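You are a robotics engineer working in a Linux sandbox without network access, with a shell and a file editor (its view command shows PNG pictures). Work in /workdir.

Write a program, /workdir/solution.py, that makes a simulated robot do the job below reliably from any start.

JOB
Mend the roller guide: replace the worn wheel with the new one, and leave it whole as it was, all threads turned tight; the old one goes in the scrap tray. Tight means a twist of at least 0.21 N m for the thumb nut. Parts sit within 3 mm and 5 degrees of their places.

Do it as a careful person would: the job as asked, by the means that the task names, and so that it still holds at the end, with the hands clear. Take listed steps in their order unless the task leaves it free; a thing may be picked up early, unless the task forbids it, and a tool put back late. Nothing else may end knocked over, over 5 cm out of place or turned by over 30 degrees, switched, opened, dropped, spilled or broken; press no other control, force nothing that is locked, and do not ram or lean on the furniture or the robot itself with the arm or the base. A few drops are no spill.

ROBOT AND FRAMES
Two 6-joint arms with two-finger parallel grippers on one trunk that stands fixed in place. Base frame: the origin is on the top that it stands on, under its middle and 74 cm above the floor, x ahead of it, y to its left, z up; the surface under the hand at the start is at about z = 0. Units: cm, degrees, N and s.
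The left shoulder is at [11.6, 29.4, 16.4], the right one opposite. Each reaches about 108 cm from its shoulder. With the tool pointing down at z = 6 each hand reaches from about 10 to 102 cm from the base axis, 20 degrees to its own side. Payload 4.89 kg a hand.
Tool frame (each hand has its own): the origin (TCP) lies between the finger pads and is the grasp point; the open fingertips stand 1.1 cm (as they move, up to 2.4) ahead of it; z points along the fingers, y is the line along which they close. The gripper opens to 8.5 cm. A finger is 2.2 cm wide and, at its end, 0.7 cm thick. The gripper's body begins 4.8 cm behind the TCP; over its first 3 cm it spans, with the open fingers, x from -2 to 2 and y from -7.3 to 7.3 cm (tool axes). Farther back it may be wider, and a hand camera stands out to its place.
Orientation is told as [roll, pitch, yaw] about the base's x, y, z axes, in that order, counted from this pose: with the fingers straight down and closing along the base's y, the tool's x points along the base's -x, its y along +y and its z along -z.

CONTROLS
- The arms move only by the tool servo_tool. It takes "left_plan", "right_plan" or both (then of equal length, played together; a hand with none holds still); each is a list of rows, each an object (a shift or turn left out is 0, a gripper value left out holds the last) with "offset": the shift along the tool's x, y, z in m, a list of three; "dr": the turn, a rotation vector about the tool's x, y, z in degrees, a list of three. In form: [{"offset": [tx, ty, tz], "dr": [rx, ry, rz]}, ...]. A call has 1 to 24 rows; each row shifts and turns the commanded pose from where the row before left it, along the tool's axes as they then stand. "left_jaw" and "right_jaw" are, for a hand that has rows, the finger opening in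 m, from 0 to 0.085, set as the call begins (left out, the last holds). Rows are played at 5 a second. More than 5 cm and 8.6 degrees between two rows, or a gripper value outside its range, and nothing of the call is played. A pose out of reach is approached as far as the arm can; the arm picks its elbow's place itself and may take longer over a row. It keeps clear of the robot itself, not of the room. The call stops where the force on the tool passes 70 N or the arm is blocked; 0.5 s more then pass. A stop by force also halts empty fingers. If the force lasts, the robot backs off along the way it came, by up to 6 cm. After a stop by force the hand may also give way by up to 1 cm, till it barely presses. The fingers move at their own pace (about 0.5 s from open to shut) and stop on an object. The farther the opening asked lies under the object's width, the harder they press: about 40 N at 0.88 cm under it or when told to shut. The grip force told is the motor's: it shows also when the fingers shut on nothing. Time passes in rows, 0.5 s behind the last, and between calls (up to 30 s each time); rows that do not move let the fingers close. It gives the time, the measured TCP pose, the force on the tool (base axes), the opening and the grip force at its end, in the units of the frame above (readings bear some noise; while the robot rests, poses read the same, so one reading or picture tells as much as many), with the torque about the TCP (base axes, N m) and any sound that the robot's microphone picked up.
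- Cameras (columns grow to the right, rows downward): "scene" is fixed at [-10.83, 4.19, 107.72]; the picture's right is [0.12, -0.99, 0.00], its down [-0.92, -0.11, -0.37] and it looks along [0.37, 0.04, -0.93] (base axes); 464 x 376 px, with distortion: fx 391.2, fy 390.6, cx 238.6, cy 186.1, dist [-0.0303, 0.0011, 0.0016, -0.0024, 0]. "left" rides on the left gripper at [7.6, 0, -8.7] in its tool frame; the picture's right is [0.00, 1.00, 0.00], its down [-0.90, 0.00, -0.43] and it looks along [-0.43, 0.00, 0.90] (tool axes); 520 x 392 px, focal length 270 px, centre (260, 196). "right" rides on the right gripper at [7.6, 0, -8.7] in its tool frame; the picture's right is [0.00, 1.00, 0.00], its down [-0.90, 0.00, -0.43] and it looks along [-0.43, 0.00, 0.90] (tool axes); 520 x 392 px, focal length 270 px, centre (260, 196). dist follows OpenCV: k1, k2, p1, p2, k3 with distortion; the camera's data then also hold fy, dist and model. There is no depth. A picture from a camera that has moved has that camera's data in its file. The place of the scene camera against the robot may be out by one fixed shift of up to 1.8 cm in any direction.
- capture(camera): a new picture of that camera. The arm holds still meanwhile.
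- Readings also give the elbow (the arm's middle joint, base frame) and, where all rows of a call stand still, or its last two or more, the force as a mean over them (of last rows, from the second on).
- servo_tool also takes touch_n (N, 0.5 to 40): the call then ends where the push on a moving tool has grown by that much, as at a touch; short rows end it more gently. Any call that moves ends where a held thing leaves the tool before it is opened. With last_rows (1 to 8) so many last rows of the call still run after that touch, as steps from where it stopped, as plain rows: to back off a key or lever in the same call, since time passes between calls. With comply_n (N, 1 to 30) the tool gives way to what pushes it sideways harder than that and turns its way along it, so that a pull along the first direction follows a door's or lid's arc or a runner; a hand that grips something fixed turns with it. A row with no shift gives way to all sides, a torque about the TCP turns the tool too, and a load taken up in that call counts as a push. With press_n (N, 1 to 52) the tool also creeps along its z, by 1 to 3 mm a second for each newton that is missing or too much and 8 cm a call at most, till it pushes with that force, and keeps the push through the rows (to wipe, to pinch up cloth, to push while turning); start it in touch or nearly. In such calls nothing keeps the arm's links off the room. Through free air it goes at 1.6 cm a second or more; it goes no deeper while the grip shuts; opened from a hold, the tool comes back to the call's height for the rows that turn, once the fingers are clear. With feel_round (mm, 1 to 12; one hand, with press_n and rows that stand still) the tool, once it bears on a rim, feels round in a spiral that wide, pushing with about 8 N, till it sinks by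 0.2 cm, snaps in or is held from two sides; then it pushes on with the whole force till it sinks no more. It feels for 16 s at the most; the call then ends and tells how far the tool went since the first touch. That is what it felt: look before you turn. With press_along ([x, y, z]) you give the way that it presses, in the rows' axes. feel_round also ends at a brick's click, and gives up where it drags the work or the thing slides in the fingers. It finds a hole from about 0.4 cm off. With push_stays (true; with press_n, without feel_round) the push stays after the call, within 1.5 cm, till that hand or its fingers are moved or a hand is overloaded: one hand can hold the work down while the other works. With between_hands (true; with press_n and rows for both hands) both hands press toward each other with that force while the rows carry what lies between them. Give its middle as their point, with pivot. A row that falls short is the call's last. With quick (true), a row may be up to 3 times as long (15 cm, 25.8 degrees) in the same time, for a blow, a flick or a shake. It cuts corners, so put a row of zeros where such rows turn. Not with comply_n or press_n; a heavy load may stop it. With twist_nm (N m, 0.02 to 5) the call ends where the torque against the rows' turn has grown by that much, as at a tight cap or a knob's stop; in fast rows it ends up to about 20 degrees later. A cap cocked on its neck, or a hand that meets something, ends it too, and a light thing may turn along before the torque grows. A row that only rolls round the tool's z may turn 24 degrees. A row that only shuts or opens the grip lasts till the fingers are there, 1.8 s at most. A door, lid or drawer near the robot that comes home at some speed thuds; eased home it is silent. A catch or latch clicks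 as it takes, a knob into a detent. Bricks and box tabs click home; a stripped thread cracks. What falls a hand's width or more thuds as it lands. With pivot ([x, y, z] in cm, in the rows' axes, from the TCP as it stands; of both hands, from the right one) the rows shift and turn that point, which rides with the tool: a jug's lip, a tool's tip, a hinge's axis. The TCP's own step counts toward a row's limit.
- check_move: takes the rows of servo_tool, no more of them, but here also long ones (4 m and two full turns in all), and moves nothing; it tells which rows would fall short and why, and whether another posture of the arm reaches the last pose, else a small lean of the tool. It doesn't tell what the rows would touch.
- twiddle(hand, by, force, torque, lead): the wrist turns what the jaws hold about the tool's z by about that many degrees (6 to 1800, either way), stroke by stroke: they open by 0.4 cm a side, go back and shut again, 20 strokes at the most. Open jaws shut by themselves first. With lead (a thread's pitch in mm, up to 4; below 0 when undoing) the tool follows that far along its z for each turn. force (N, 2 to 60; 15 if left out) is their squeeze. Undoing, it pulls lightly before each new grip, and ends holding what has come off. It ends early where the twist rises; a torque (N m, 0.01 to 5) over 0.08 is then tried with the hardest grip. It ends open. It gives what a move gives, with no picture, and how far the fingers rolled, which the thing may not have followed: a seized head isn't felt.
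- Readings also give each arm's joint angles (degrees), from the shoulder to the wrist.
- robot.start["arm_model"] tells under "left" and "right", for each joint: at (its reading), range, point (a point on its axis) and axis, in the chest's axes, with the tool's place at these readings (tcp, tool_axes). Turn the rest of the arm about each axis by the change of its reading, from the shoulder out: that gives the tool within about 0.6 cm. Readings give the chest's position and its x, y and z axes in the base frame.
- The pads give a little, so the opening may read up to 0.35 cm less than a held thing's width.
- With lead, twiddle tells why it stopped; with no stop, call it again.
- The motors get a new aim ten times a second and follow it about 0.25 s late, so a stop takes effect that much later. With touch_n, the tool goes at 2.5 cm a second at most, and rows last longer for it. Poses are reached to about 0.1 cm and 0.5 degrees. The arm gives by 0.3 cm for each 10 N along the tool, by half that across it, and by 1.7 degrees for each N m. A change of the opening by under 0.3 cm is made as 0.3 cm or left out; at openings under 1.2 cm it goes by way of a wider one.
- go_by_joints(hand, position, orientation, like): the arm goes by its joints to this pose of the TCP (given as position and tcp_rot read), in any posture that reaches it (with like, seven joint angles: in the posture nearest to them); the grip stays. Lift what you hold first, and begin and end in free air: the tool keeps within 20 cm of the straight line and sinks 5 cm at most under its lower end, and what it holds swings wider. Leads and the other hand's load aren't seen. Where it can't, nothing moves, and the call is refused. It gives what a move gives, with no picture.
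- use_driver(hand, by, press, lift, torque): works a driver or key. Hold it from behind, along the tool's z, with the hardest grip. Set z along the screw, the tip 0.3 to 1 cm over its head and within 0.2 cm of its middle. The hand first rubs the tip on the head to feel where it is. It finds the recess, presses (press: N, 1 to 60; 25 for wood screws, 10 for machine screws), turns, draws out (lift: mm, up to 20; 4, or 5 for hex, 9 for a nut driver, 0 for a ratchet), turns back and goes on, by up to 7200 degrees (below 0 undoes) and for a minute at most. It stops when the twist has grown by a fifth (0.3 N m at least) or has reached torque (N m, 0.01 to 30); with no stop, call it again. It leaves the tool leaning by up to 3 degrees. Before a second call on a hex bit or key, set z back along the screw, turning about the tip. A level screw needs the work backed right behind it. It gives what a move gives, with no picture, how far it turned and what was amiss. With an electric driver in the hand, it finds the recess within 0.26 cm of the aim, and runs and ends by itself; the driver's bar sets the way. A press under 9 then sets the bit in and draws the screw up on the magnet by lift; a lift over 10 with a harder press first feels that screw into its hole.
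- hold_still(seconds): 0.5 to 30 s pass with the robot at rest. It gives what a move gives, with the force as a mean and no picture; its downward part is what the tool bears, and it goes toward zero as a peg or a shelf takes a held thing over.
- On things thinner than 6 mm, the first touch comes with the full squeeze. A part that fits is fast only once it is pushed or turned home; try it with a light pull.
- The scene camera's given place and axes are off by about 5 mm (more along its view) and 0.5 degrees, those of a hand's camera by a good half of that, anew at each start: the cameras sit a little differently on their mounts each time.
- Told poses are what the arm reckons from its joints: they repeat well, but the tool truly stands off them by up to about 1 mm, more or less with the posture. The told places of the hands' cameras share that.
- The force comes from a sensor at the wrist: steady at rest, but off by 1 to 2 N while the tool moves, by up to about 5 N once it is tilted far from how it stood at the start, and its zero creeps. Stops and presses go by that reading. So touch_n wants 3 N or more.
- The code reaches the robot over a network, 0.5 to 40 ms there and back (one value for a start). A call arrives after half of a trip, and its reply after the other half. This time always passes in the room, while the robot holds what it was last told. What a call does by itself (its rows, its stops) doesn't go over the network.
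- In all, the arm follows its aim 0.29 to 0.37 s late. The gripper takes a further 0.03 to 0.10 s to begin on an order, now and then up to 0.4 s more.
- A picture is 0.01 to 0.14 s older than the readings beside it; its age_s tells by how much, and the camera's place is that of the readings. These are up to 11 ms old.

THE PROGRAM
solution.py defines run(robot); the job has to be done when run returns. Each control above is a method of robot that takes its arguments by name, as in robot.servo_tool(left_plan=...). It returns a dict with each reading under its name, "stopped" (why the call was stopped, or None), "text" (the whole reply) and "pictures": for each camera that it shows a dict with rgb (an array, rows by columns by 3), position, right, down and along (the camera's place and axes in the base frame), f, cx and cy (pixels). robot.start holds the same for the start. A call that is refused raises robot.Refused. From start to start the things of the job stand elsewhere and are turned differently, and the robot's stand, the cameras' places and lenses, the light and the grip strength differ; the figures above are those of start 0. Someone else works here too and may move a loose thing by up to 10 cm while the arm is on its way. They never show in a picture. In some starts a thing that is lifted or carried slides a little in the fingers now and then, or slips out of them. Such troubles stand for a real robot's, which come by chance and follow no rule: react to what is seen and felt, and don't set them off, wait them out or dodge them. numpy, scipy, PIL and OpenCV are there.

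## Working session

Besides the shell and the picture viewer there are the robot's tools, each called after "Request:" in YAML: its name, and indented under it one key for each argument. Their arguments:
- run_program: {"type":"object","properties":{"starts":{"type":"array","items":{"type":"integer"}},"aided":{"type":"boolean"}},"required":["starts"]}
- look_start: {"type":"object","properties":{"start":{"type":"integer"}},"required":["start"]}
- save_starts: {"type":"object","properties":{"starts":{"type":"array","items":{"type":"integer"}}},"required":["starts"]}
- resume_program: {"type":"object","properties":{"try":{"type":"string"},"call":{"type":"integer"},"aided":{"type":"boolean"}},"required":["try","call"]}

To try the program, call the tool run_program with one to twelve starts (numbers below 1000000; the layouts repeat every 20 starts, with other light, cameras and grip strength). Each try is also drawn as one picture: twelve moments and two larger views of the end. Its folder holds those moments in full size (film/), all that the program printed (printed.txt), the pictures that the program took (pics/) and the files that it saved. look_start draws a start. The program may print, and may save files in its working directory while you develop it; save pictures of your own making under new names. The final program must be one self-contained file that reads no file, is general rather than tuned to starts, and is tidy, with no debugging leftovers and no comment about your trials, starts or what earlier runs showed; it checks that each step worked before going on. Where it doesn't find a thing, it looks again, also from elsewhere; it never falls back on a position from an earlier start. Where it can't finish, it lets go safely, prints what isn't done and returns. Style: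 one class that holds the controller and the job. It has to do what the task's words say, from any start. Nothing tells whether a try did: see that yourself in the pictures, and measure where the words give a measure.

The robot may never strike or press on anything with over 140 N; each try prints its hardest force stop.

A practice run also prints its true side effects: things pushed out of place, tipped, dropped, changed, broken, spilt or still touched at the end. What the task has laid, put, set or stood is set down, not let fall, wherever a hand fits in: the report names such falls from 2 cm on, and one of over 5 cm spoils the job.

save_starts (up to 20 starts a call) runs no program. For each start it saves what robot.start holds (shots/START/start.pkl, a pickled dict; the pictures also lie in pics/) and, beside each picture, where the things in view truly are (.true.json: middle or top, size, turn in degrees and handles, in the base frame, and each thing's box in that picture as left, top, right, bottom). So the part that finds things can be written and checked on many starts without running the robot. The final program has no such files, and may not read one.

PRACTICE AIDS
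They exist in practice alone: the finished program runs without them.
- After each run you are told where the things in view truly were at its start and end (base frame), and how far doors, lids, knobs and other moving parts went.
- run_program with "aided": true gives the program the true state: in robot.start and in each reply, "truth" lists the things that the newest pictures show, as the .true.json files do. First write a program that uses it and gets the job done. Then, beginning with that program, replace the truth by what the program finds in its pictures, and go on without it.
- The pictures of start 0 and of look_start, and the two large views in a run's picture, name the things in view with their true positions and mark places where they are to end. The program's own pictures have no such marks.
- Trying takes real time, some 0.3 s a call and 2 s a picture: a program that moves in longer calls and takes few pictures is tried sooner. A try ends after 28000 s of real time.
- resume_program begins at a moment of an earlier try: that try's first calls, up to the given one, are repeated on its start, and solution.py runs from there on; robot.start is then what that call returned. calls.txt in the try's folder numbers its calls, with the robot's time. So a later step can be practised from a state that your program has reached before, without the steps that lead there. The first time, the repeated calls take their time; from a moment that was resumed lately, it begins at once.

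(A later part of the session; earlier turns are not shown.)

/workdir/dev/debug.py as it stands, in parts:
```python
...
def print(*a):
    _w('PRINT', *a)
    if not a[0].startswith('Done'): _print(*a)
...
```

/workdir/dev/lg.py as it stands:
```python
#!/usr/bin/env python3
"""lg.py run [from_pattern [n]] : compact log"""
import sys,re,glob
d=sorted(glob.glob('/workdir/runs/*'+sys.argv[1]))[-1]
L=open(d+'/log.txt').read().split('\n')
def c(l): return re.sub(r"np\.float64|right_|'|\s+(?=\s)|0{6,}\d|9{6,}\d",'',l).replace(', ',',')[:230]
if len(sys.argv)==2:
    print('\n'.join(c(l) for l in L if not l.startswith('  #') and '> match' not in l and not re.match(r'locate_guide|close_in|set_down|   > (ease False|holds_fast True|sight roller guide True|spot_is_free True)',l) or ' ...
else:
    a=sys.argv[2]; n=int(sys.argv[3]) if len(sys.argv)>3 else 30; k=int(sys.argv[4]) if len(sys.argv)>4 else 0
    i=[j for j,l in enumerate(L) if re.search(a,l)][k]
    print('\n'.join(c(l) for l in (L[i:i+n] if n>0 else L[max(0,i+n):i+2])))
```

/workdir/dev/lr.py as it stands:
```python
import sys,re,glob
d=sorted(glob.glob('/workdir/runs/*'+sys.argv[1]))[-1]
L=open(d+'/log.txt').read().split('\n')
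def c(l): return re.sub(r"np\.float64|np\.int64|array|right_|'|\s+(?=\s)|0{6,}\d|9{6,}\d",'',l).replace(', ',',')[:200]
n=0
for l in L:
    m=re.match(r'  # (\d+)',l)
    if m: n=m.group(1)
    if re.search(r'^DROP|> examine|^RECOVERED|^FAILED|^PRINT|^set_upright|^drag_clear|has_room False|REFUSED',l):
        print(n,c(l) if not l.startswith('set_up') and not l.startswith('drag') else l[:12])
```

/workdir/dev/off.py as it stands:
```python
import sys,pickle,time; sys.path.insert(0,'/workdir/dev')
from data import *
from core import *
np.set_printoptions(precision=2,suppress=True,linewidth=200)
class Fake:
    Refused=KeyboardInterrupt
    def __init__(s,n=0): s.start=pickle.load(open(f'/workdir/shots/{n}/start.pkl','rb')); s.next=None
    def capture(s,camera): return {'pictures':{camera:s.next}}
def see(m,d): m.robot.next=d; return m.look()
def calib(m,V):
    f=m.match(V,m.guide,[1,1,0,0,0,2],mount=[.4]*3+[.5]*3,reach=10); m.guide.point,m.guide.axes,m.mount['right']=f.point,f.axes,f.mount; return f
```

```bash
cd /workdir/dev; for r in 62 65 67; do echo == $r; python lr.py 020_start$r | grep -v 'PRINT Done' | cut -c1-190 | head -40; done
```

```text
== 62
210 DROP spacer [25.04 1.32 17.23]
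212 PRINT With the spacer: it slipped out of the fingers.
240  > examine spacer [14.72 -2.48 0. ] (([14.88,-2.43,1.14]),90,10,4) TRUE [([14.8,-2.5,1.1],90,-76.0)]
240 set_upright 
282  > examine spacer [11.59 8.35 0. ] (([11.6 ,8.33,1.04]),0,0,4) TRUE [([11.5,8.3,0.9],0,143.0)]
297 DROP worn wheel [34.18 -5.79 17.46]
299 PRINT With the worn wheel: it slipped out of the fingers.
324  > examine worn wheel [ 38.96 -11.44 0. ] (([ 39. ,-11.5 ,1.01]),0,0,4) TRUE [([39.1,-11.6,1.1],180,-148.0)]
363 DROP new wheel [28.24 7.55 17.53]
365 PRINT With the new wheel: it slipped out of the fingers.
376 PRINT With the new wheel: the fingers met something.
402  > examine new wheel [26.41 7.95 0. ] (([26.48,7.52,2.25]),0,0,4) TRUE [([26.5,7.5,2.0],23,177.0)]
402 set_upright 
402 drag_clear n
429  > examine new wheel [26.1 7.85 0. ] (([26.17,7.62,2.26]),0,0,4) TRUE [([26.1,7.6,1.9],21,176.0)]
429 set_upright 
429 drag_clear n
456  > examine new wheel [25.71 8.03 0. ] (([25.73,7.75,2.24]),0,0,4) TRUE [([25.7,7.7,1.8],19,176.0)]
456 set_upright 
456 drag_clear n
483  > examine new wheel [22.68 7.75 0. ] (([22.69,7.59,1.57]),0,0,4) TRUE [([22.7,7.6,1.1],0,175.0)]
553 DROP upper wheel [27.98 5.09 17.56]
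555 PRINT With the upper wheel: it slipped out of the fingers.
568 PRINT With the upper wheel: the fingers did not get it.
624 PRINT With the upper wheel: the fingers did not get it.
681 PRINT With the upper wheel: the fingers did not get it.
734 PRINT With the upper wheel: the fingers did not get it.
786 PRINT With the upper wheel: the fingers did not get it.
842 PRINT With the upper wheel: the fingers did not get it.
844 PRINT Stopped: too many mishaps with the upper wheel. Not done: fit the upper wheel; fit the tie bar; fit the thumb nut 2; fit the thumb nut 1; check the guide.
== 65
210 DROP spacer [21.4 9.98 17.51]
212 PRINT With the spacer: it slipped out of the fingers.
236  > examine spacer [20.9 29.63 0. ] None TRUE []
257  > examine spacer [20.32 -3.75 0. ] None TRUE []
274  > examine spacer [20.37 24.79 0. ] None TRUE []
295  > examine spacer [23.17 -2.32 0. ] None TRUE []
312  > examine spacer [23.43 14.95 0. ] None TRUE []
333  > examine spacer [ 5.99 -3.04 0. ] None TRUE []
354  > examine spacer [23.68 4.91 0. ] None TRUE []
370  > examine spacer [21.5 -5.42 0. ] (([21.7 ,-3.19,4.44]),90,90,2) TRUE []
370 set_upright 
377 PRINT With the spacer: it is caught on something.
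403  > examine spacer [21.82 -2.81 0. ] None TRUE []
421  > examine spacer [24.16 15.28 0. ] None TRUE []
439  > examine spacer [21.17 30.74 0. ] None TRUE []
474  > examine spacer [21.54 24.03 0. ] None TRUE []
497  > examine spacer [47.09 25.34 0. ] None TRUE []
536  > examine spacer [ 56.06 -33.03 0. ] None TRUE []
575 DROP worn wheel [19.35 6.35 17.45]
577 PRINT With the worn wheel: it slipped out of the fingers.
605  > examine worn wheel [13.27 14.98 0. ] (([12.47,15.08,0.02]),53,170,4) TRUE [([11.8,15.6,1.1],0,1.0)]
605 set_upright 
605 drag_clear w
633  > examine worn wheel [ 6.77 15.65 0. ] (([ 6.74,15.31,0.44]),0,0,4) TRUE [([6.9,15.6,1.1],0,1.0)]
671 DROP new wheel [16.24 16.16 17.56]
673 PRINT With the new wheel: it slipped out of the fingers.
699  > examine new wheel [14.54 16.5 0. ] (([14.47,16.36,1.98]),0,0,4) TRUE [([14.8,16.3,1.1],0,-54.0)]
699  > has_room False
699 set_upright 
706 PRINT Stopped: there is no free place for the new wheel. Not done: fit the new wheel; fit the spacer; fit the upper wheel; fit the tie bar; fit the thumb nut 2; fit the thumb nut 1; chec
707 PRINT The hand may not be clear: there is no free place for the new wheel.
== 67
153 DROP thumb nut 2 [29.25 18.09 17.55]
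155 PRINT With the thumb nut 2: it slipped out of the fingers.
180  > examine thumb nut 2 [12.1 17.87 0. ] (([11.52,18.42,0.35]),180,0,4) TRUE [([11.5,18.4,1.2],180,-157.0)]
180 set_upright 
220  > examine thumb nut 2 [10.78 11.79 0. ] (([10.73,11.51,1.9 ]),90,250,4) TRUE [([11.0,12.0,1.5],90,161.0)]
220 set_upright 
255  > examine thumb nut 2 [23.19 18.41 0. ] (([23.21,18.11,1.85]),90,450,4) TRUE [([23.3,17.6,1.5],90,0.0)]
255 set_upright 
290  > examine thumb nut 2 [23.59 18.29 0. ] (([23.59,17.97,1.88]),90,450,4) TRUE [([23.7,17.4,1.5],90,0.0)]
290 set_upright 
325  > examine thumb nut 2 [23.44 18.39 0. ] (([23.47,18.07,1.86]),90,90,4) TRUE [([23.5,17.5,1.5],90,0.0)]
325 set_upright 
360  > examine thumb nut 2 [23.46 18.37 0. ] (([23.52,18.06,1.87]),90,90,4) TRUE [([23.6,17.5,1.5],90,1.0)]
360 set_upright 
395  > examine thumb nut 2 [23.45 18.24 0. ] (([23.5 ,17.99,1.85]),90,450,4) TRUE [([23.6,17.5,1.5],90,0.0)]
395 set_upright 
430  > examine thumb nut 2 [23.45 18.4 0. ] (([23.45,18.08,1.86]),90,450,4) TRUE [([23.5,17.5,1.5],90,0.0)]
430 set_upright 
444 PRINT Stopped: the thumb nut 2 cannot be stood upright. Not done: take off the thumb nut 2; take off the tie bar; take off the upper wheel; take off the spacer; put the worn wheel in the
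```

```bash
cd /workdir/dev; for r in 74 63; do echo == $r; python lr.py 020_start$r | grep -v 'PRINT Done' | cut -c1-190 | tail -22; done
```

```text
== 74
640 DROP worn wheel [26.53 10.06 17.52]
642 PRINT With the worn wheel: it slipped out of the fingers.
667  > examine worn wheel [26.45 11.39 0. ] (([26.84,9.94,3. ]),0,0,4) TRUE [([26.5,10.0,3.0],0,-90.0)]
736 DROP spacer [19.62 -3.47 15.56]
738 PRINT With the spacer: it slipped out of the fingers.
763  > examine spacer [20.83 -3.08 0. ] (([20.9 ,-3.11,1.1 ]),0,0,4) TRUE [([20.7,-3.2,0.9],0,-90.0)]
763  > has_room False
763 set_upright 
763 drag_clear s
791  > examine spacer [15.77 -3.09 0. ] (([15.79,-3.08,0.9 ]),0,0,4) TRUE [([15.8,-3.2,0.9],0,-90.0)]
803 PRINT With the spacer: the fingers met something.
829  > examine spacer [15.74 -3.06 0. ] (([15.77,-3.06,0.93]),0,0,4) TRUE [([15.8,-3.2,0.9],0,-90.0)]
838 PRINT With the spacer: the fingers met something.
864  > examine spacer [15.75 -3.02 0. ] (([15.86,-3.07,1.05]),0,0,4) TRUE [([15.8,-3.2,0.9],0,-90.0)]
877 PRINT With the spacer: the fingers met something.
903  > examine spacer [15.85 -3.11 0. ] (([15.79,-3.1 ,0.98]),0,0,4) TRUE [([15.8,-3.2,0.9],0,-90.0)]
914 PRINT With the spacer: the fingers met something.
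940  > examine spacer [15.76 -3.07 0. ] (([15.83,-3.06,0.89]),0,0,4) TRUE [([15.8,-3.2,0.9],0,-90.0)]
953 PRINT With the spacer: the fingers met something.
979  > examine spacer [15.77 -3.02 0. ] (([15.81,-3.13,0.95]),0,0,4) TRUE [([15.8,-3.2,0.9],0,-90.0)]
988 PRINT With the spacer: the fingers met something.
990 PRINT Stopped: too many mishaps with the spacer. Not done: fit the spacer; fit the upper wheel; fit the tie bar; fit the thumb nut 2; fit the thumb nut 1; check the guide.
== 63
659 PRINT With the new wheel: it slipped out of the fingers.
685  > examine new wheel [27.25 29.15 0. ] (([27.2 ,29.02,1.65]),0,0,4) TRUE [([27.2,29.2,1.1],0,-128.0)]
700 DROP new wheel [28.74 24.07 17.49]
702 PRINT With the new wheel: it slipped out of the fingers.
726  > examine new wheel [22.66 4.74 0. ] (([22.77,4.74,1.72]),0,0,4) TRUE [([22.9,4.8,1.1],0,100.0)]
772 DROP spacer [24.35 5.98 16.57]
774 PRINT With the spacer: it slipped out of the fingers.
790 PRINT With the spacer: the fingers did not get it.
816  > examine spacer [34.31 11.13 0. ] None TRUE [([31.5,12.4,5.0],0,-90.0)]
832  > examine spacer [33.92 -4.82 0. ] None TRUE [([31.5,-2.4,5.0],0,-90.0)]
849  > examine spacer [19.36 6.13 0. ] (([19.45,6.12,1.25]),90,180,4) TRUE [([19.5,6.2,1.1],90,-94.0)]
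849 set_upright 
892  > examine spacer [11.34 3.83 0. ] (([11.39,3.86,1.13]),0,0,3) TRUE [([11.4,3.9,0.9],0,-39.0)]
988 DROP thumb nut 2 [27.24 17.65 17.49]
990 PRINT With the thumb nut 2: it slipped out of the fingers.
1046 PRINT With the thumb nut 2: the fingers did not get it.
1103 PRINT With the thumb nut 2: the fingers did not get it.
1156 PRINT With the thumb nut 2: the fingers did not get it.
1212 PRINT With the thumb nut 2: the fingers did not get it.
1266 PRINT With the thumb nut 2: the fingers did not get it.
1318 PRINT With the thumb nut 2: the fingers did not get it.
1320 PRINT Stopped: too many mishaps with the thumb nut 2. Not done: fit the thumb nut 2; fit the thumb nut 1; check the guide.
```

```bash
cd /workdir/dev; cat drops.py | head -30; python - <<'E'
import glob,re
for d in sorted(glob.glob('/workdir/runs/0*')):
    try: L=open(d+'/log.txt').read().split('\n')
    except: continue
    for i,l in enumerate(L):
        if l.startswith('PRINT') and 'slipped' in l:
            if any(x.startswith('DROP') for x in L[max(0,i-5):i]): continue
            prev=[x for x in L[max(0,i-8):i] if x.startswith('  #') and ' F ' in x][-2:]
            print(d[-14:], l[6:40])
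            for p in prev: print('     ', re.sub(r' F .* w ',' w ',p)[:150])
E
```

```text
from off import *
import cv2
def all_drops():
    out=[]
    for s in (0,1,3,5,6,8,10,11,13,15,16,18):
        run=f'012_start{s}'; P=None
        for kind,t,caps,mount,gp,ga,tp,ta in pickle.load(open(f'/workdir/runs/{run}/drops.pkl','rb')):
            if t is None: continue
            if P is None:
                P=[(np.array(json.load(open(p[:-4]+'.json'))['position']),p) for p in sorted(glob.glob(f'/workdir/runs/{run}/pics/*_right.png'))]; k=0
            fs=[]
            for c in caps:
                j=next((j for j in range(k,len(P)) if np.linalg.norm(P[j][0]-c)<0.012),None)
                if j is not None: fs.append(P[j][1]); k=j+1
            out.append(SimpleNamespace(s=s,kind=kind,t=t,files=fs,mount=mount,gp=gp,ga=ga,tp=tp,ta=ta))
    return out
if __name__=='__main__':
    D=all_drops(); print(len(D), [len(d.files) for d in D].count(2)); print(D[5].t)
    tiles=[]
    for i,d in enumerate(D):
        z=d.t['centre'][2]; tilt=d.t['tilt']
        odd=(d.kind=='nut' and tilt>0) or (d.kind!='bar' and (tilt%180>3 or 1.3<z<2.9))
        if not odd or len(d.files)<2: continue
        row=[]
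        for f in d.files[:2]:
            p=load(f); u=proj(p,d.t['centre']); 
            c=cv2.getRectSubPix(p['rgb'],(64,64),(float(u[0]),float(u[1]))); row.append(cv2.resize(c,(160,160),interpolation=cv2.INTER_CUBIC))
        im=np.hstack(row); cv2.putText(im,f'{i} {d.kind} {tilt} z{z}',(2,12),0,0.45,(255,255,0),1); tiles.append(im)
    print(len(tiles))
    while len(tiles)%6: tiles.append(0*tiles[0])
uns/009_start7 With the thumb nut 2: it slipped o
        # 146 268.0 r 2  [31.45, 18.03, 17.98] [-0.1, 0.0, -139.8] w 3.12 34.1  
        # 148 271.0 r 11  [10.11, 13.19, 14.97] [-0.2, -0.1, 135.5] w 2.44 0.1 STOP ['heard: thud', 'stopped in row 11 (right hand): the held thing left the
ns/011_start12 With the tie bar: it slipped out o
        # 170 298.6 r 2  [21.41, 0.11, 24.0] [-0.1, 0.1, 89.9] w 2.8 35.7  
        # 171 300.2 r 6  [33.87, -10.93, 23.98] [0.0, -0.2, 101.0] w 2.13 0.1 STOP ['heard: thud', 'stopped in row 5 (right hand): the held thing left the t
ns/011_start19 With the upper wheel: it slipped o
        # 186 312.2 r 2  [26.51, 0.12, 8.72] [-0.2, 0.0, 89.9] w 5.22 37.4  
        # 187 314.2 r 8 {'touch_n': 18} [26.52, 0.11, 12.14] [0.2, -0.1, 89.9] w 4.48 0.0 STOP ['stopped in row 8 (right hand): the held thing left the tool
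ns/013_start13 With the spacer: it slipped out of
        # 972 1428.8 r 1 {'right_jaw': np.float64(0.015000000000000003)} [31.05, 4.6, 3.97] [0.2, 0.2, 15.1] w 2.21 25.1  
        # 973 1429.9 r 10 {'touch_n': 18} [31.0, 4.59, 5.61] [0.2, 0.2, 15.1] w 1.49 0.0 STOP ['stopped in row 4 (right hand): the held thing left the tool;
uns/013_start7 With the thumb nut 1: it slipped o
        # 117 210.7 r 1 {'right_jaw': np.float64(0.024000000000000004)} [24.53, -7.04, 3.41] [0.0, 0.0, -0.3] w 3.16 33.6  
        # 118 213.1 r 10 {'touch_n': 18} [24.48, -7.08, 8.37] [0.1, -0.1, -0.3] w 2.36 0.0 STOP ['stopped in row 10 (right hand): the held thing left the to
ns/014_start21 With the tie bar: it slipped out o
        # 167 304.0 r 2  [26.47, 4.98, 16.49] [0.2, 0.0, 90.3] w 2.79 40.3  
        # 169 306.0 r 5  [13.66, 9.85, 9.28] [0.0, 0.1, 90.2] w 2.12 0.0 STOP ['heard: thud', 'stopped in row 5 (right hand): the held thing left the tool; 
ns/014_start22 With the thumb nut 2: it slipped o
        # 144 265.3 r 1  [31.48, 18.29, 17.42] [-0.2, 0.1, -139.8] w 3.12 38.7  
        # 145 267.8 r 11  [32.44, 28.11, 8.97] [0.1, 0.2, 145.2] w 2.44 0.0 STOP ['heard: thud', 'stopped in row 10 (right hand): the held thing left the to
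ns/014_start22 With the tie bar: it slipped out o
        # 481 711.6 r 1 {'right_jaw': np.float64(0.020999999999999998)} [44.56, 7.04, 2.64] [0.1, 0.0, 90.1] w 2.8 40.0  
        # 483 712.8 r 2  [44.56, 7.02, 7.61] [-0.1, -0.1, 90.1] w 2.08 0.1 STOP ['stopped in row 2 (right hand): the held thing left the tool; the commanded
ns/014_start30 With the tie bar: it slipped out o
        # 362 583.1 r 1 {'right_jaw': np.float64(0.020999999999999998)} [22.08, -15.54, 2.59] [0.2, -0.2, 119.9] w 2.8 32.7  
        # 364 584.6 r 3  [22.11, -15.53, 7.67] [0.0, -0.2, 119.9] w 2.13 0.0 STOP ['stopped in row 3 (right hand): the held thing left the tool; the command
ns/014_start36 With the new wheel: it slipped out
        # 250 408.3 r 1 {'right_jaw': np.float64(0.045)} [24.66, 16.91, 2.83] [-0.2, 0.2, 90.0] w 5.2 20.9  
        # 252 409.6 r 3  [24.67, 16.89, 7.9] [0.1, 0.0, 90.0] w 4.44 0.0 STOP ['stopped in row 3 (right hand): the held thing left the tool; the commanded p
ns/015_start44 With the upper wheel: it slipped o
        # 659 978.1 r 2  [41.64, 4.12, 7.82] [-0.3, 0.0, -0.6] w 5.17 31.1  
        # 660 979.2 r 12  [37.15, 4.86, 9.15] [0.1, -0.5, 25.1] w 4.51 0.1 STOP ['stopped in row 4 (right hand): the held thing left the tool; the commanded
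ns/015_start45 With the thumb nut 2: it slipped o
        # 363 616.7 l 1 {'left_jaw': np.float64(0.024000000000000004)} [38.41, 35.32, 2.95] [-0.1, -22.2, 29.8] w 3.08 40.8  
        # 364 618.4 l 10 {'touch_n': 18} [38.38, 35.31, 5.74] [-0.1, -22.3, 29.8] w 2.42 0.0 STOP ['stopped in row 6 (left hand): the held thing left the to
ns/015_start49 With the upper wheel: it slipped o
        # 354 595.9 r 2  [26.52, 5.07, 8.82] [0.0, -0.1, 90.4] w 5.21 18.9  
        # 355 598.1 r 8 {'touch_n': 18} [26.52, 5.07, 12.74] [0.0, -0.2, 90.4] w 4.48 0.7 STOP ['stopped in row 8 (right hand): the held thing left the tool
ns/020_start63 With the thumb nut 2: it slipped o
        # 399 594.0 r 10 {'touch_n': 18} [15.37, 14.16, 8.05] [0.0, 0.1, 70.1] w 3.12 37.3  
        # 401 595.0 r 1  [16.03, 15.94, 7.85] [-0.1, 0.0, 67.0] w 1.68 0.1 STOP ['stopped in row 1 (right hand): the held thing left the tool; the commanded
ns/020_start63 With the spacer: it slipped out of
        # 585 827.2 r 1  [31.4, 4.98, 17.52] [0.1, -0.2, 90.3] w 2.2 35.6  
        # 586 829.1 r 5  [17.6, 5.46, 6.95] [-0.4, 0.1, 89.7] w 1.48 0.0 STOP ['stopped in row 5 (right hand): the held thing left the tool; the commanded p
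ns/020_start63 With the new wheel: it slipped out
        # 658 941.5 r 2  [27.51, 29.64, 7.84] [-0.1, 0.3, 59.7] w 5.16 35.6  
        # 659 942.5 r 1  [27.51, 29.65, 11.07] [0.0, -0.3, 59.7] w 4.52 0.0 STOP ['stopped in row 1 (right hand): the held thing left the tool; the commande
ns/020_start69 With the tie bar: it slipped out o
        # 2135 2931.7 r 1 {'right_jaw': np.float64(0.020999999999999998)} [12.55, 8.5, 2.72] [0.1, 0.2, 92.5] w 2.81 33.6  
        # 2137 2932.9 r 2  [12.57, 8.45, 7.58] [-0.1, -0.1, 92.5] w 2.13 0.1 STOP ['stopped in row 2 (right hand): the held thing left the tool; the command
```

```bash
cd /workdir/dev; python lg.py 020_start74 '# 791 ' 34 | grep -v '> match' | cut -c1-220
```

```text
 # 791 capture
 > resting_pose (0,0,(0.0452546018824434))
 > examine spacer [15.77 -3.09 0. ] (array([15.79,-3.08,0.9 ]),0,0,4) TRUE [([15.8,-3.2,0.9],0,-90.0)]
 > sight spacer True [15.94 -3.1 0. ] 90.3
 > has_room True
locate_guide 
 # 792 1171.6 r 11 [26.57,10.04,21.01] [0.1,-0.1,0.1] F [-0.4,-1.3,0.0] T [0.16,-0.03,-0.01] w 8.52 0.1 
 # 793 1172.5 r 1 [26.57,10.04,21.01] [0.1,0.0,0.1] F [-0.1,-1.07,-0.28] T [0.13,0.0,-0.02] w 8.52 0.1 
 # 794 capture
 > sight roller guide True [26.54 10.05 0. ] 90.12
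pick_up spacer right 
 # 795 check every row is in reach
 > grasp_yaw 150.3
 # 796 1177.3 r 20 {jaw: 0.04} [15.9,-3.09,9.94] [0.1,-0.1,150.2] F [0.0,-0.8,-0.4] T [0.12,0.04,-0.02] w 4.04 0.1 
 # 797 1178.2 r 1 [15.91,-3.08,9.96] [0.1,-0.1,150.1] F [0.11,-0.85,-0.37] T [0.11,0.01,-0.01] w 4.04 0.0 
 # 798 capture
 > sight spacer True [15.9 -3.11 0. ] 90.3
close_in spacer [15.9 -3.11 0. ] 150.3 3.0 
 # 799 1180.0 r 5 [15.92,-3.04,5.85] [-0.1,0.2,150.1] F [0.0,-0.7,-0.25] T [0.12,-0.03,-0.02] w 4.04 0.1 
```

View /workdir/runs/020_start74/film.png

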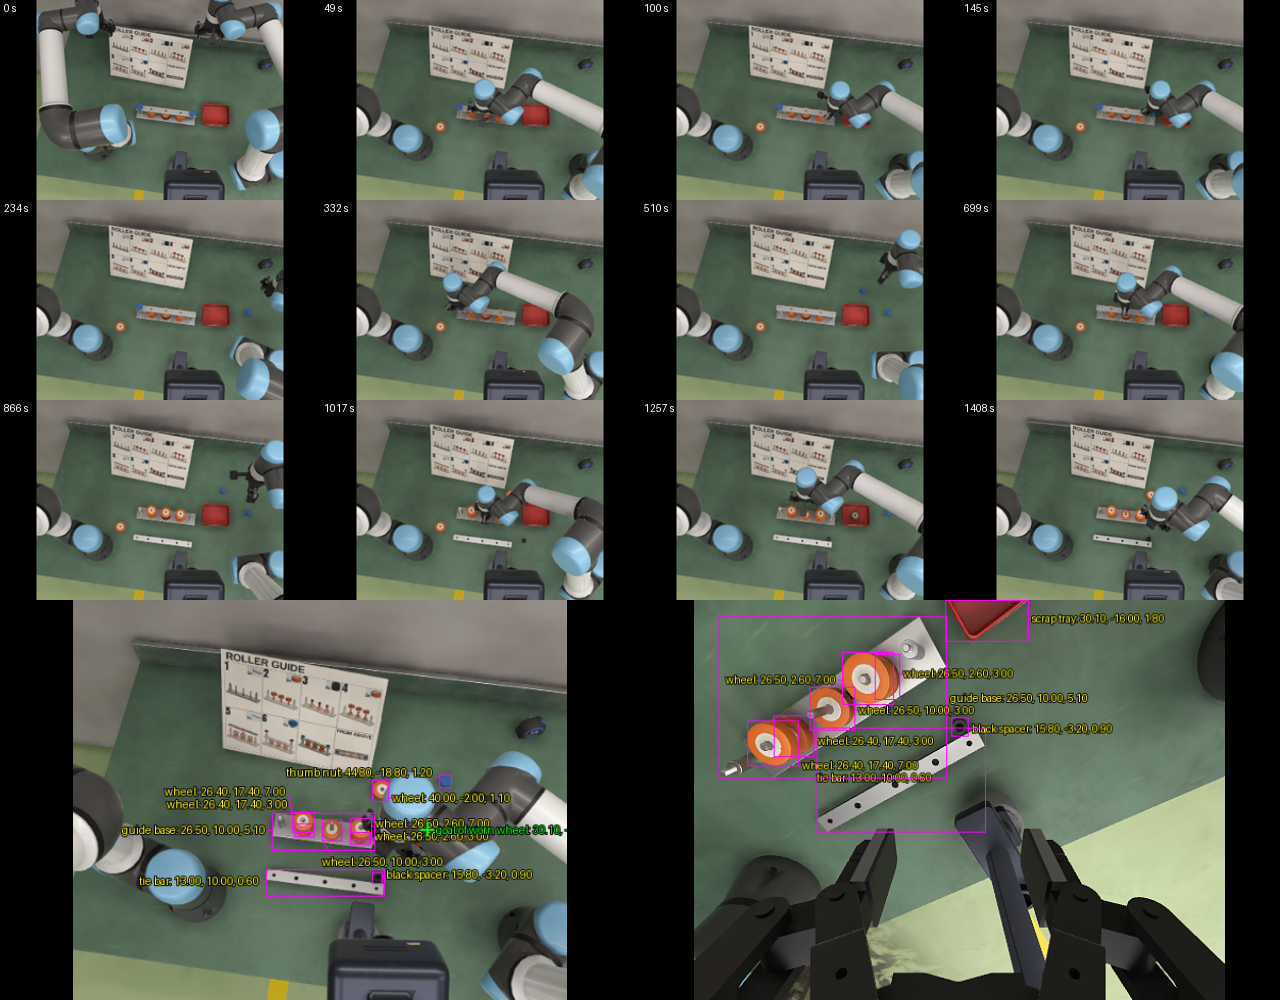

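```bash
cd /workdir/dev; python lg.py 020_start65 '# 699 ' 40 | grep -v '> match' | cut -c1-200; grep -a 'choose_spot' ../runs/020_start65/log.txt | head -12 | cut -c1-160; python lg.py 020_start67 '# 290 ' 26 | grep -v '> match' | cut -c1-200
```

```text
 # 699 capture
 > resting_pose (0,0,(0.04200104941256184))
 > examine new wheel [14.54 16.5 0. ] (array([14.47,16.36,1.98]),0,0,4) TRUE [([14.8,16.3,1.1],0,-54.0)]
 > sight new wheel True [14.61 16.31 0. ] 90.0
 > has_room False
set_upright new wheel view 
 # 700 check every row is in reach
 # 701 997.1 r 9 {jaw: 0.07} [14.45,16.39,16.56] [-0.1,0.0,-0.3] F [0.2,-0.3,-0.1] T [0.04,0.06,-0.01] w 7.03 0.1 
 # 702 998.0 r 1 [14.45,16.4,16.57] [-0.1,0.0,-0.3] F [0.11,-0.23,0.08] T [0.04,0.07,-0.02] w 7.03 0.1 
 # 703 1003.4 r 24 {touch_n: 6} [14.47,16.31,5.0] [-0.1,0.0,-0.3] F [0.5,0.0,0.6] T [0.0,0.09,0.0] w 7.03 0.0 
 # 704 1004.7 r 3 {touch_n: 6} [14.47,16.32,3.58] [-0.1,0.0,-0.3] F [-0.4,0.0,0.4] T [0.0,-0.07,-0.02] w 7.03 0.1 
 # 705 1006.0 r 1 {jaw: (0.015)} [14.47,16.33,3.61] [-0.1,0.0,-0.3] F [-0.32,-0.72,2.06] T [0.07,0.0,-0.01] w 5.16 40.7 
 # 706 1008.6 r 10 {touch_n: 18} [14.43,16.29,8.59] [-0.1,0.0,-0.3] F [-0.1,-0.6,-0.2] T [0.1,0.0,-0.03] w 5.16 40.6 
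park 0 
 > choose_spot new wheel None
 > choose_spot new wheel None
 > choose_spot new wheel None
 > choose_spot new wheel None
 > choose_spot new wheel None
 > choose_spot new wheel None
 > choose_spot new wheel None
 > choose_spot new wheel None
 > choose_spot new wheel None
 > choose_spot new wheel None
PRINT Stopped: there is no free place for the new wheel. Not done: fit the new wheel; fit the spacer; fit the upper wheel; fit the tie bar; fit the thumb nut 2; fit the thumb nut 1; check the guide.
withdraw 
back_off 
 # 707 1011.3 r 4 [14.43,16.3,16.44] [-0.1,0.0,-0.3] F [0.8,0.0,-0.2] T [0.01,0.12,-0.07] w 5.16 40.7 
park 
 > choose_spot new wheel None
 > choose_spot new wheel None
 > choose_spot new wheel None
   > choose_spot tie bar (array([ 31. , -27.5,   0. ]), np.float64(119.93175085956481))
   > choose_spot upper wheel (array([11.5, 10. ,  0. ]), np.float64(-0.06824914043518504))
   > choose_spot spacer (array([ 22., -11.,   0.]), np.float64(89.93175085956481))
   > choose_spot thumb nut 1 (array([ 41.5, -29. ,   0. ]), np.float64(89.93175085956481))
   > choose_spot thumb nut 2 (array([32.5, 31. ,  0. ]), np.float64(-0.06824914043518504))
   > choose_spot thumb nut 1 (array([ 41.5, -29. ,   0. ]), np.float64(89.91158183270836))
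   > choose_spot thumb nut 2 (array([32.5, 31. ,  0. ]), np.float64(-0.17524241428958476))
   > choose_spot tie bar (array([ 32.5, -29. ,   0. ]), np.float64(119.88689649117646))
   > choose_spot upper wheel (array([11.5, 10. ,  0. ]), np.float64(-0.030835615796476645))
   > choose_spot spacer (array([ 22., -11.,   0.]), np.float64(89.87667314309843))
   > choose_spot spacer (array([ 22. , -12.5,   0. ]), np.float64(90.34490186079553))
   > choose_spot new wheel None
 # 290 capture
 > resting_pose (90,270,(0.032416445743127104))
 > examine thumb nut 2 [23.59 18.29 0. ] (array([23.59,17.97,1.88]),90,450,4) TRUE [([23.7,17.4,1.5],90,0.0)]
set_upright thumb nut 2 view 
 # 291 check every row is in reach
 # 292 461.6 r 10 {jaw: 0.046} [23.63,17.93,16.52] [0.1,0.2,-0.2] F [1.3,0.8,0.5] T [-0.1,0.18,0.01] w 4.64 0.2 
 # 293 462.4 r 1 [23.63,17.94,16.51] [0.1,0.2,-0.3] F [1.11,0.89,0.29] T [-0.12,0.18,0.01] w 4.64 0.0 
 # 294 467.8 r 24 {touch_n: 6} [23.63,18.0,4.74] [0.0,0.2,-0.3] F [1.1,0.9,0.6] T [-0.09,0.16,0.01] w 4.64 0.1 
 # 295 469.0 r 3 {touch_n: 6} [23.63,18.01,3.23] [0.0,0.2,-0.3] F [1.0,0.5,0.6] T [-0.06,0.13,0.01] w 4.64 0.0 
 # 296 470.7 r 1 {jaw: (0.017)} [23.63,18.01,3.24] [0.0,0.2,-0.3] F [1.08,0.33,0.86] T [-0.06,0.17,0.0] w 2.32 34.1 
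 # 297 473.3 r 10 {touch_n: 18} [23.58,17.96,8.28] [0.0,0.2,-0.3] F [0.5,0.6,-0.4] T [-0.08,0.07,-0.01] w 2.32 35.2 
park 0.0 
 > choose_spot thumb nut 2 (array([23.5,17.5,0. ]),(0.09239864469037684))
 # 298 check every row is in reach
 # 299 474.2 r 1 [23.52,17.54,8.21] [0.1,-0.3,0.2] F [1.2,0.9,-0.3] T [-0.14,0.17,-0.02] w 2.32 34.9 
 # 300 475.1 r 1 [23.54,17.46,7.11] [0.0,0.2,0.2] F [0.9,0.8,0.6] T [-0.12,0.14,0.02] w 2.32 34.7 
 # 301 475.9 r 1 [23.54,17.47,7.13] [0.0,0.2,0.2] F [0.74,0.59,0.7] T [-0.04,0.11,0.03] w 2.32 34.9 
set_down 0.0 
 # 302 479.0 r 24 {touch_n: 4} [23.48,17.49,3.22] [0.0,0.2,0.2] F [0.6,0.6,1.0] T [-0.06,0.09,-0.01] w 2.32 34.6 STOP 
 # 303 480.0 r 1 {jaw: 0.046} [23.48,17.5,3.21] [0.0,0.2,0.2] F [0.7,0.33,0.62] T [-0.04,0.07,-0.01] w 4.56 0.1 
 # 304 481.1 r 2 [23.47,17.48,8.11] [0.1,0.2,0.2] F [0.7,0.7,-0.1] T [-0.09,0.11,0.0] w 4.56 0.2 
 # 305 check every row is in reach
 # 306 484.5 r 14 {jaw: 0.085} [25.11,11.74,29.46] [0.1,0.0,106.1] F [0.5,0.8,-0.2] T [-0.1,0.07,0.0] w 8.53 0.0 
 # 307 485.3 r 1 [25.1,11.75,29.45] [0.1,0.0,105.9] F [0.51,0.9,-0.17] T [-0.11,0.05,0.0] w 8.53 0.1 
 # 308 capture
 # 309 check every row is in reach
```

View /workdir/runs/020_start65/film.png

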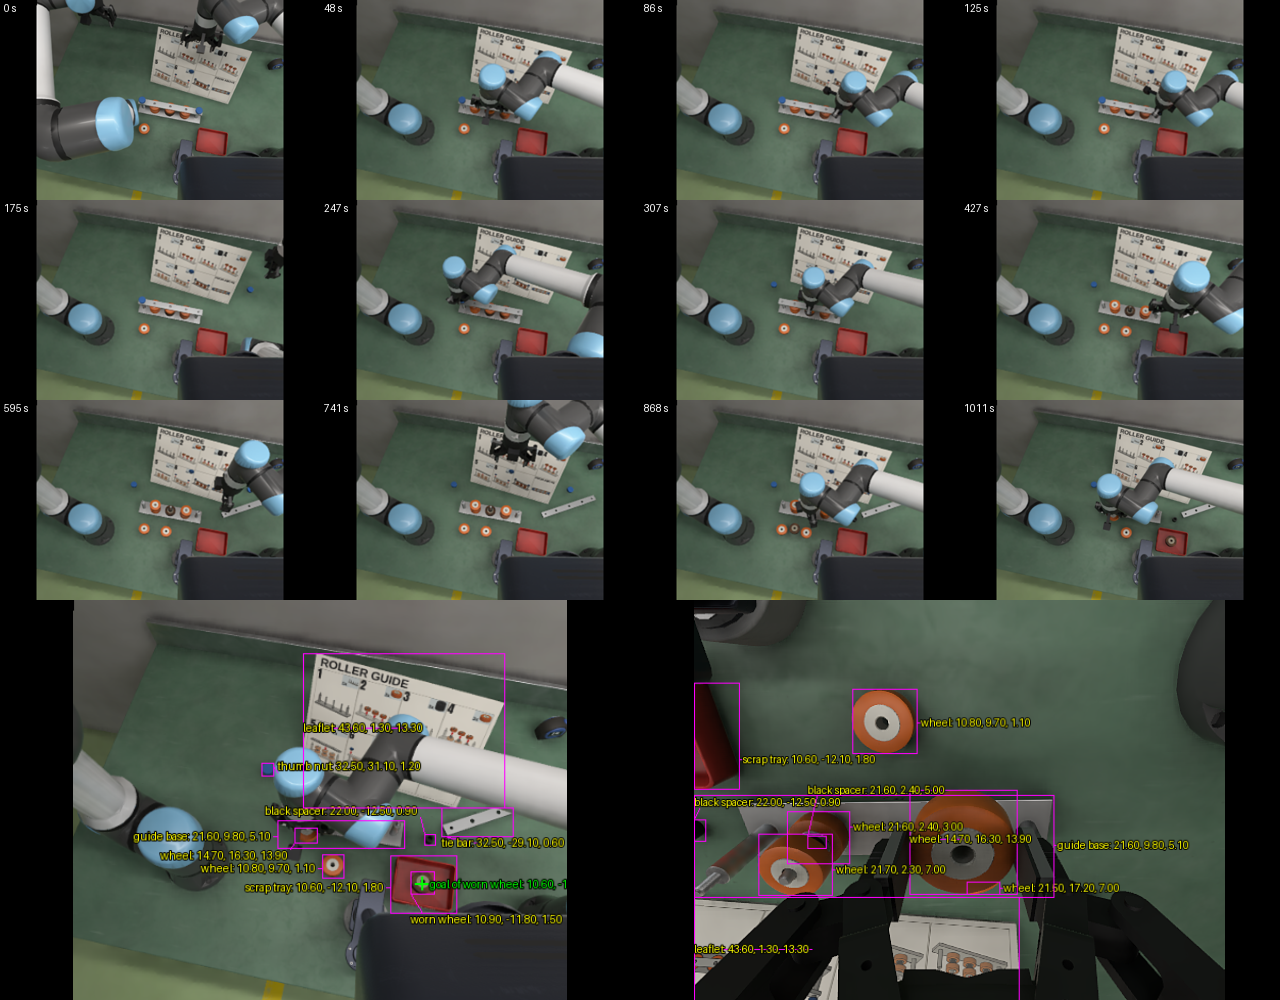

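```bash
cd /workdir/dev; python lr.py 020_start69 | grep -v 'PRINT Done' | cut -c1-150 | head -70; python lg.py 020_start69 'PRINT With the worn wheel: the hand does not' -8 | grep -v '> match' | cut -c1-200
```

```text
89 DROP thumb nut 1 [25.25 -9.64 17.45]
91 PRINT With the thumb nut 1: it slipped out of the fingers.
120  > examine thumb nut 1 [ 26.65 -23.89 0. ] (([ 26.53,-24.07,2.08]),90,390,4) TRUE [([27.0,-23.6,1.5],90,126.0)]
120 set_upright 
163  > examine thumb nut 1 [41.1 42.31 0. ] (([41.08,42.78,0.33]),180,0,4) TRUE [([41.0,42.8,1.2],180,5.0)]
163 set_upright 
206  > examine thumb nut 1 [40.42 42.12 0. ] (([40.01,41.98,1.95]),90,200,4) TRUE [([40.5,42.4,1.5],90,-67.0)]
206 set_upright 
246  > examine thumb nut 1 [40.19 41.92 0. ] (([39.95,41.89,1.77]),53,210,4) TRUE [([40.2,42.2,1.3],50,-114.0)]
246 set_upright 
288  > examine thumb nut 1 [40.67 42.43 0. ] (([40.38,42.3 ,1.86]),0,0,4) TRUE [([40.4,42.4,1.2],0,-130.0)]
349 DROP thumb nut 2 [30.56 27.03 10.25]
351 PRINT With the thumb nut 2: it slipped out of the fingers.
377  > examine thumb nut 2 [30.61 27.33 0. ] (([30.7 ,27.13,1.87]),0,0,4) TRUE [([30.7,27.2,1.2],0,-23.0)]
410 DROP upper wheel [24.55 2.33 17.48]
412 PRINT With the upper wheel: it slipped out of the fingers.
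438  > examine upper wheel [15.75 -0.11 0. ] (([15.8 ,-0.56,2.34]),0,0,4) TRUE [([15.8,-0.5,1.9],160,-16.0)]
438  > has_room False
438 set_upright 
476  > examine upper wheel [ 11.44 -13.52 0. ] (([ 11.34,-13.63,1.74]),0,0,4) TRUE [([11.4,-13.6,1.1],180,13.0)]
494 DROP spacer [27.74 -7.2 17.45]
496 PRINT With the spacer: it slipped out of the fingers.
522  > examine spacer [27.15 -6.78 0. ] None TRUE []
539  > examine spacer [23.89 11.17 0. ] None TRUE []
559  > examine spacer [35.96 9.74 0. ] None TRUE [([36.0,9.7,1.1],90,-49.0)]
576  > examine spacer [27.03 26.86 0. ] None TRUE []
598  > examine spacer [28.82 10.38 0. ] None TRUE []
616  > examine spacer [23.96 25.61 0. ] None TRUE []
636  > examine spacer [25.33 19.14 0. ] None TRUE []
662  > examine spacer [ 40.06 -25.33 0. ] None TRUE []
685  > examine spacer [26.22 -8.65 0. ] (([26.89,-8.38,4.72]),90,290,2) TRUE []
685 set_upright 
693 PRINT With the spacer: it is caught on something.
719  > examine spacer [27.21 -7.67 0. ] None TRUE []
736  > examine spacer [29.27 10.26 0. ] None TRUE []
756  > examine spacer [35.98 9.67 0. ] None TRUE [([36.0,9.7,1.1],90,-49.0)]
773  > examine spacer [26.81 25.94 0. ] None TRUE []
810  > examine spacer [26.32 18.65 0. ] None TRUE []
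833  > examine spacer [28.53 14.66 0. ] None TRUE []
853  > examine spacer [24.65 23. 0. ] None TRUE []
872  > examine spacer [ 26.44 -10.89 0. ] None TRUE []
880 PRINT With the spacer: the fingers did not get it.
909  > examine spacer [36.05 9.71 0. ] None TRUE [([36.0,9.7,1.1],90,-49.0)]
926  > examine spacer [26.39 22.83 0. ] None TRUE []
947  > examine spacer [25.6 19.04 0. ] None TRUE []
963  > examine spacer [25.8 -9.56 0. ] None TRUE []
984  > examine spacer [28. -8.96 0. ] (([27.21,-8.47,4.66]),90,270,2) TRUE []
984 set_upright 
984 drag_clear s
1012  > examine spacer [26.81 -7.61 0. ] None TRUE []
1032  > examine spacer [36.04 9.64 0. ] None TRUE [([36.0,9.7,1.1],90,-49.0)]
1048  > examine spacer [29.13 10.44 0. ] None TRUE []
1065  > examine spacer [26.18 25.81 0. ] None TRUE []
1092  > examine spacer [28.12 22.24 0. ] None TRUE []
1119  > examine spacer [ 39.41 -25.62 0. ] None TRUE []
1144  > examine spacer [26.23 18.69 0. ] None TRUE []
1167  > examine spacer [28.39 14.68 0. ] None TRUE []
1186  > examine spacer [24.49 22.91 0. ] None TRUE []
1205  > examine spacer [ 26.5 -10.83 0. ] (([27.1 ,-8.31,3.72]),90,260,2) TRUE []
1205 set_upright 
1205 drag_clear s
1233  > examine spacer [26.81 -7.58 0. ] (([27.2 ,-8.49,5.09]),90,0,2) TRUE []
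1233 set_upright 
1233 drag_clear s
1261  > examine spacer [26.88 -7.5 0. ] None TRUE []
1281  > examine spacer [36.03 9.67 0. ] None TRUE [([36.0,9.7,1.1],90,-49.0)]
1297  > examine spacer [29.01 10.55 0. ] None TRUE []
1314  > examine spacer [26.17 25.85 0. ] None TRUE []
1341  > examine spacer [27.97 22.07 0. ] None TRUE []
1368  > examine spacer [ 39.36 -26.32 0. ] None TRUE []
PRINT Done: take off the spacer.
scrap worn wheel 
locate_guide 
 # 1781 2432.4 l 3 [38.95,-36.33,27.37] [0.3,0.2,164.0] F [0.9,0.0,0.5] T [0.05,0.16,-0.01] w 8.47 0.1 
 # 1782 2433.3 l 24 [39.5,-35.74,28.12] [0.4,0.2,164.5] F [1.0,-0.3,-0.3] T [0.08,0.15,0.01] w 8.47 0.0 
 # 1783 2434.2 l 24 [39.6,-35.78,28.1] [0.4,0.3,165.3] F [1.3,-0.2,0.6] T [0.05,0.2,0.0] w 8.47 0.1 
 # 1784 2435.2 l 7 [39.53,-35.91,28.15] [0.9,0.2,165.8] F [0.6,0.4,-0.1] T [-0.02,0.1,-0.02] w 8.47 0.0 
 # 1785 2436.1 l 1 [39.56,-35.9,28.14] [0.9,0.2,165.8] F [0.75,0.42,0.01] T [-0.06,0.09,-0.01] w 8.47 0.1 
PRINT With the worn wheel: the hand does not get to its place.
back_off 
```

```bash
cd /workdir/dev; python lg.py 020_start69 '# 539 ' 34 | grep -v '> match' | cut -c1-130;  python lr.py 020_start69 | grep -v 'PRINT Done' | cut -c1-150 | sed -n 86,110p; python lg.py 020_start69 '# 1768 ' 50 | grep -v '> match' | cut -c1-130
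```

```text
 # 539 capture
 > examine spacer [23.89 11.17 0. ] None TRUE []
 # 540 check every row is in reach
 # 541 802.1 r 22 [36.19,3.69,30.92] [0.1,-0.2,92.1] F [0.6,0.9,0.6] T [-0.13,0.11,0.06] w 8.51 0.1 
 # 542 803.0 r 1 [36.2,3.71,30.64] [0.1,-0.2,92.1] F [0.5,0.6,0.7] T [-0.08,0.07,0.05] w 8.51 0.2 
 # 543 803.9 r 1 [36.19,3.7,30.64] [0.1,-0.2,92.1] F [0.53,0.79,0.63] T [-0.1,0.07,0.05] w 8.51 0.0 
 # 544 capture
 # 545 check every row is in reach
 # 546 804.9 r 1 [36.19,3.69,30.9] [-0.2,0.5,92.1] F [0.6,1.3,0.2] T [-0.18,0.1,0.03] w 8.51 0.0 
 # 547 808.0 r 12 [41.94,9.98,31.11] [-0.3,0.1,-178.1] F [0.5,0.7,-0.3] T [-0.08,0.07,0.04] w 8.51 0.0 
 # 548 808.9 r 1 [41.92,9.97,30.43] [0.2,-0.1,-178.0] F [0.4,0.5,0.3] T [-0.03,0.06,0.03] w 8.51 0.1 
 # 549 809.8 r 1 [41.93,9.97,30.43] [0.2,-0.1,-178.1] F [0.61,0.47,0.31] T [-0.02,0.08,0.02] w 8.51 0.0 
 # 550 capture
 # 551 check every row is in reach
 # 552 810.9 r 1 [41.91,9.98,30.98] [-0.2,0.1,-178.0] F [0.9,0.4,-0.2] T [-0.05,0.13,0.03] w 8.51 0.2 
 # 553 816.4 r 24 [29.97,9.55,17.51] [0.0,0.2,1.9] F [1.1,0.0,1.0] T [0.02,0.15,0.05] w 8.51 0.0 
 # 554 817.2 r 1 [29.96,9.55,17.5] [0.0,0.2,1.9] F [1.01,0.05,1.0] T [0.01,0.13,0.06] w 8.51 0.1 
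 # 555 capture
 # 556 check every row is in reach
 # 557 820.5 r 12 [35.77,15.66,30.45] [0.2,-0.2,-88.0] F [-0.1,0.0,-0.1] T [0.02,-0.01,0.02] w 8.51 0.0 
 # 558 821.4 r 1 [35.76,15.65,30.45] [0.2,-0.2,-87.9] F [0.01,0.0,-0.09] T [-0.03,0.0,0.01] w 8.51 0.1 
 # 559 capture
 > resting_pose (90,30,(0.1503762344351412))
 > examine spacer [35.96 9.74 0. ] None TRUE [([36.0,9.7,1.1],90,-49.0)]
 # 560 check every row is in reach
 # 561 827.0 r 24 [29.36,20.78,18.52] [0.1,0.0,92.1] F [0.8,0.4,0.5] T [-0.01,0.12,0.04] w 8.51 0.1 
 # 562 828.1 r 2 [28.8,21.23,17.53] [0.1,0.0,107.4] F [0.7,-0.1,0.2] T [0.05,0.11,0.03] w 8.51 0.1 
 # 563 829.0 r 1 [28.79,21.23,17.53] [0.1,0.0,107.3] F [0.48,0.0,0.22] T [0.04,0.09,0.03] w 8.51 0.0 
 # 564 capture
 # 565 check every row is in reach
 # 566 832.2 r 12 [32.75,28.58,17.56] [0.1,-0.1,-163.0] F [-0.2,0.3,-0.4] T [-0.03,-0.03,0.04] w 8.51 0.1 
 # 567 833.1 r 1 [32.76,28.58,17.58] [0.1,0.0,-163.1] F [-0.14,0.15,-0.23] T [-0.01,-0.04,0.04] w 8.51 0.1 
 # 568 capture
 # 569 check every row is in reach
1677  > examine spacer [ 26.44 -10.91 0. ] (([27.09,-8.45,4.1 ]),90,0,3) TRUE []
1677 set_upright 
1685 PRINT With the spacer: it is caught on something.
1710  > examine spacer [29.32 10.05 0. ] None TRUE []
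1730  > examine spacer [36.09 9.68 0. ] (([36. ,9.61,1.28]),90,220,4) TRUE [([36.0,9.7,1.1],90,-49.0)]
1730 set_upright 
1780  > examine spacer [ 33.13 -34.65 0. ] (([ 32.99,-34.85,1.18]),0,0,4) TRUE [([33.0,-34.7,0.9],0,80.0)]
1785 PRINT With the worn wheel: the hand does not get to its place.
1791 PRINT With the worn wheel: the hand does not get to its place.
1821 DROP worn wheel [ 25.85 -12.73 17.57]
1823 PRINT With the worn wheel: it slipped out of the fingers.
1854  > examine worn wheel [ 25.67 -18.49 0. ] (([ 25.8 ,-18.59,0.87]),0,0,4) TRUE [([25.6,-18.5,1.1],0,-109.0)]
1925 DROP spacer [ 33.03 -34.62 11.28]
1927 PRINT With the spacer: it slipped out of the fingers.
1954  > examine spacer [ 32.27 -29.45 0. ] (([ 32.16,-29.49,1.2 ]),0,0,4) TRUE [([32.2,-29.5,0.9],180,-64.0)]
1994 DROP upper wheel [16.8 -5.39 12.16]
1996 PRINT With the upper wheel: it slipped out of the fingers.
2021  > examine upper wheel [18.41 -5.47 0. ] (([18.36,-5.58,1.8 ]),0,0,4) TRUE [([18.4,-5.5,1.1],180,12.0)]
2065 DROP tie bar [17.36 8.85 14.02]
2067 PRINT With the tie bar: it slipped out of the fingers.
2093  > examine tie bar [17.16 8.82 0. ] (([17.38,8.72,1. ]),0,183.29170680046082,3) TRUE [([17.2,8.8,0.6],0,-87.0)]
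2093  > has_room False
2093 drag_clear t
2122  > examine tie bar [12.47 8.58 0. ] (([12.63,8.48,1. ]),0,182.5805902481079,3) TRUE [([12.5,8.5,0.6],0,-87.0)]
2137 PRINT With the tie bar: it slipped out of the fingers.
 # 1768 capture
 # 1769 check every row is in reach
 # 1770 2419.3 l 12 [31.39,-40.47,17.49] [0.2,0.0,74.0] F [0.5,0.5,0.3] T [-0.04,0.09,0.01] w 8.47 0.1 
 # 1771 2420.2 l 1 [31.39,-40.47,17.49] [0.2,0.0,73.9] F [0.59,0.49,0.18] T [-0.05,0.1,0.0] w 8.47 0.1 
 # 1772 capture
 # 1773 check every row is in reach
 # 1774 2425.8 l 24 [34.85,-28.83,30.38] [-0.1,-0.3,-106.2] F [0.6,-0.5,-0.3] T [0.11,0.09,0.01] w 8.47 0.0 
 # 1775 2426.8 l 1 [34.83,-28.85,30.39] [-0.1,-0.2,-106.1] F [0.48,-0.56,-0.2] T [0.11,0.08,0.0] w 8.47 0.0 
 # 1776 capture
 # 1777 check every row is in reach
 # 1778 2430.0 l 12 [38.95,-36.29,17.53] [-0.3,0.1,163.9] F [0.3,0.7,0.6] T [-0.07,0.05,0.01] w 8.47 0.1 
 # 1779 2430.9 l 1 [38.97,-36.29,17.53] [-0.3,0.2,164.0] F [0.25,0.83,0.7] T [-0.1,0.03,0.0] w 8.47 0.0 
 # 1780 capture
 > resting_pose (0,0,(0.03305685137173474))
 > examine spacer [ 33.13 -34.65 0. ] (array([ 32.99,-34.85,1.18]),0,0,4) TRUE [([33.0,-34.7,0.9],0,80.0)]
 > sight spacer True [ 33.05 -35.03 0. ] -14.0
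 > has_room True
PRINT Done: take off the spacer.
scrap worn wheel 
locate_guide 
 # 1781 2432.4 l 3 [38.95,-36.33,27.37] [0.3,0.2,164.0] F [0.9,0.0,0.5] T [0.05,0.16,-0.01] w 8.47 0.1 
 # 1782 2433.3 l 24 [39.5,-35.74,28.12] [0.4,0.2,164.5] F [1.0,-0.3,-0.3] T [0.08,0.15,0.01] w 8.47 0.0 
 # 1783 2434.2 l 24 [39.6,-35.78,28.1] [0.4,0.3,165.3] F [1.3,-0.2,0.6] T [0.05,0.2,0.0] w 8.47 0.1 
 # 1784 2435.2 l 7 [39.53,-35.91,28.15] [0.9,0.2,165.8] F [0.6,0.4,-0.1] T [-0.02,0.1,-0.02] w 8.47 0.0 
 # 1785 2436.1 l 1 [39.56,-35.9,28.14] [0.9,0.2,165.8] F [0.75,0.42,0.01] T [-0.06,0.09,-0.01] w 8.47 0.1 
PRINT With the worn wheel: the hand does not get to its place.
back_off 
 # 1786 2437.0 l 1 {left_jaw: 0.085} [39.56,-35.9,28.13] [0.9,0.2,165.8] F [0.75,0.39,-0.01] T [-0.03,0.12,0.0] w 8.47 0.0 
scrap worn wheel 
locate_guide 
 # 1787 2438.0 l 1 [39.51,-35.81,28.35] [0.7,0.4,165.8] F [1.0,0.2,-0.3] T [0.0,0.15,0.0] w 8.47 0.1 
 # 1788 2438.9 l 24 [40.62,-34.63,29.58] [0.6,0.4,167.3] F [1.0,-0.9,-0.4] T [0.15,0.16,-0.02] w 8.47 0.1 
 # 1789 2439.8 l 24 [40.8,-34.69,29.53] [0.7,0.5,168.2] F [0.1,-0.4,0.0] T [0.08,0.03,0.0] w 8.47 0.1 
 # 1790 2440.7 l 6 [40.72,-34.78,29.51] [0.9,0.6,168.7] F [0.0,0.0,0.6] T [0.02,0.02,-0.01] w 8.47 0.0 
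 # 1791 2441.6 l 1 [40.72,-34.78,29.51] [0.9,0.6,168.7] F [0.04,-0.04,0.58] T [0.02,0.01,0.0] w 8.47 0.0 
```

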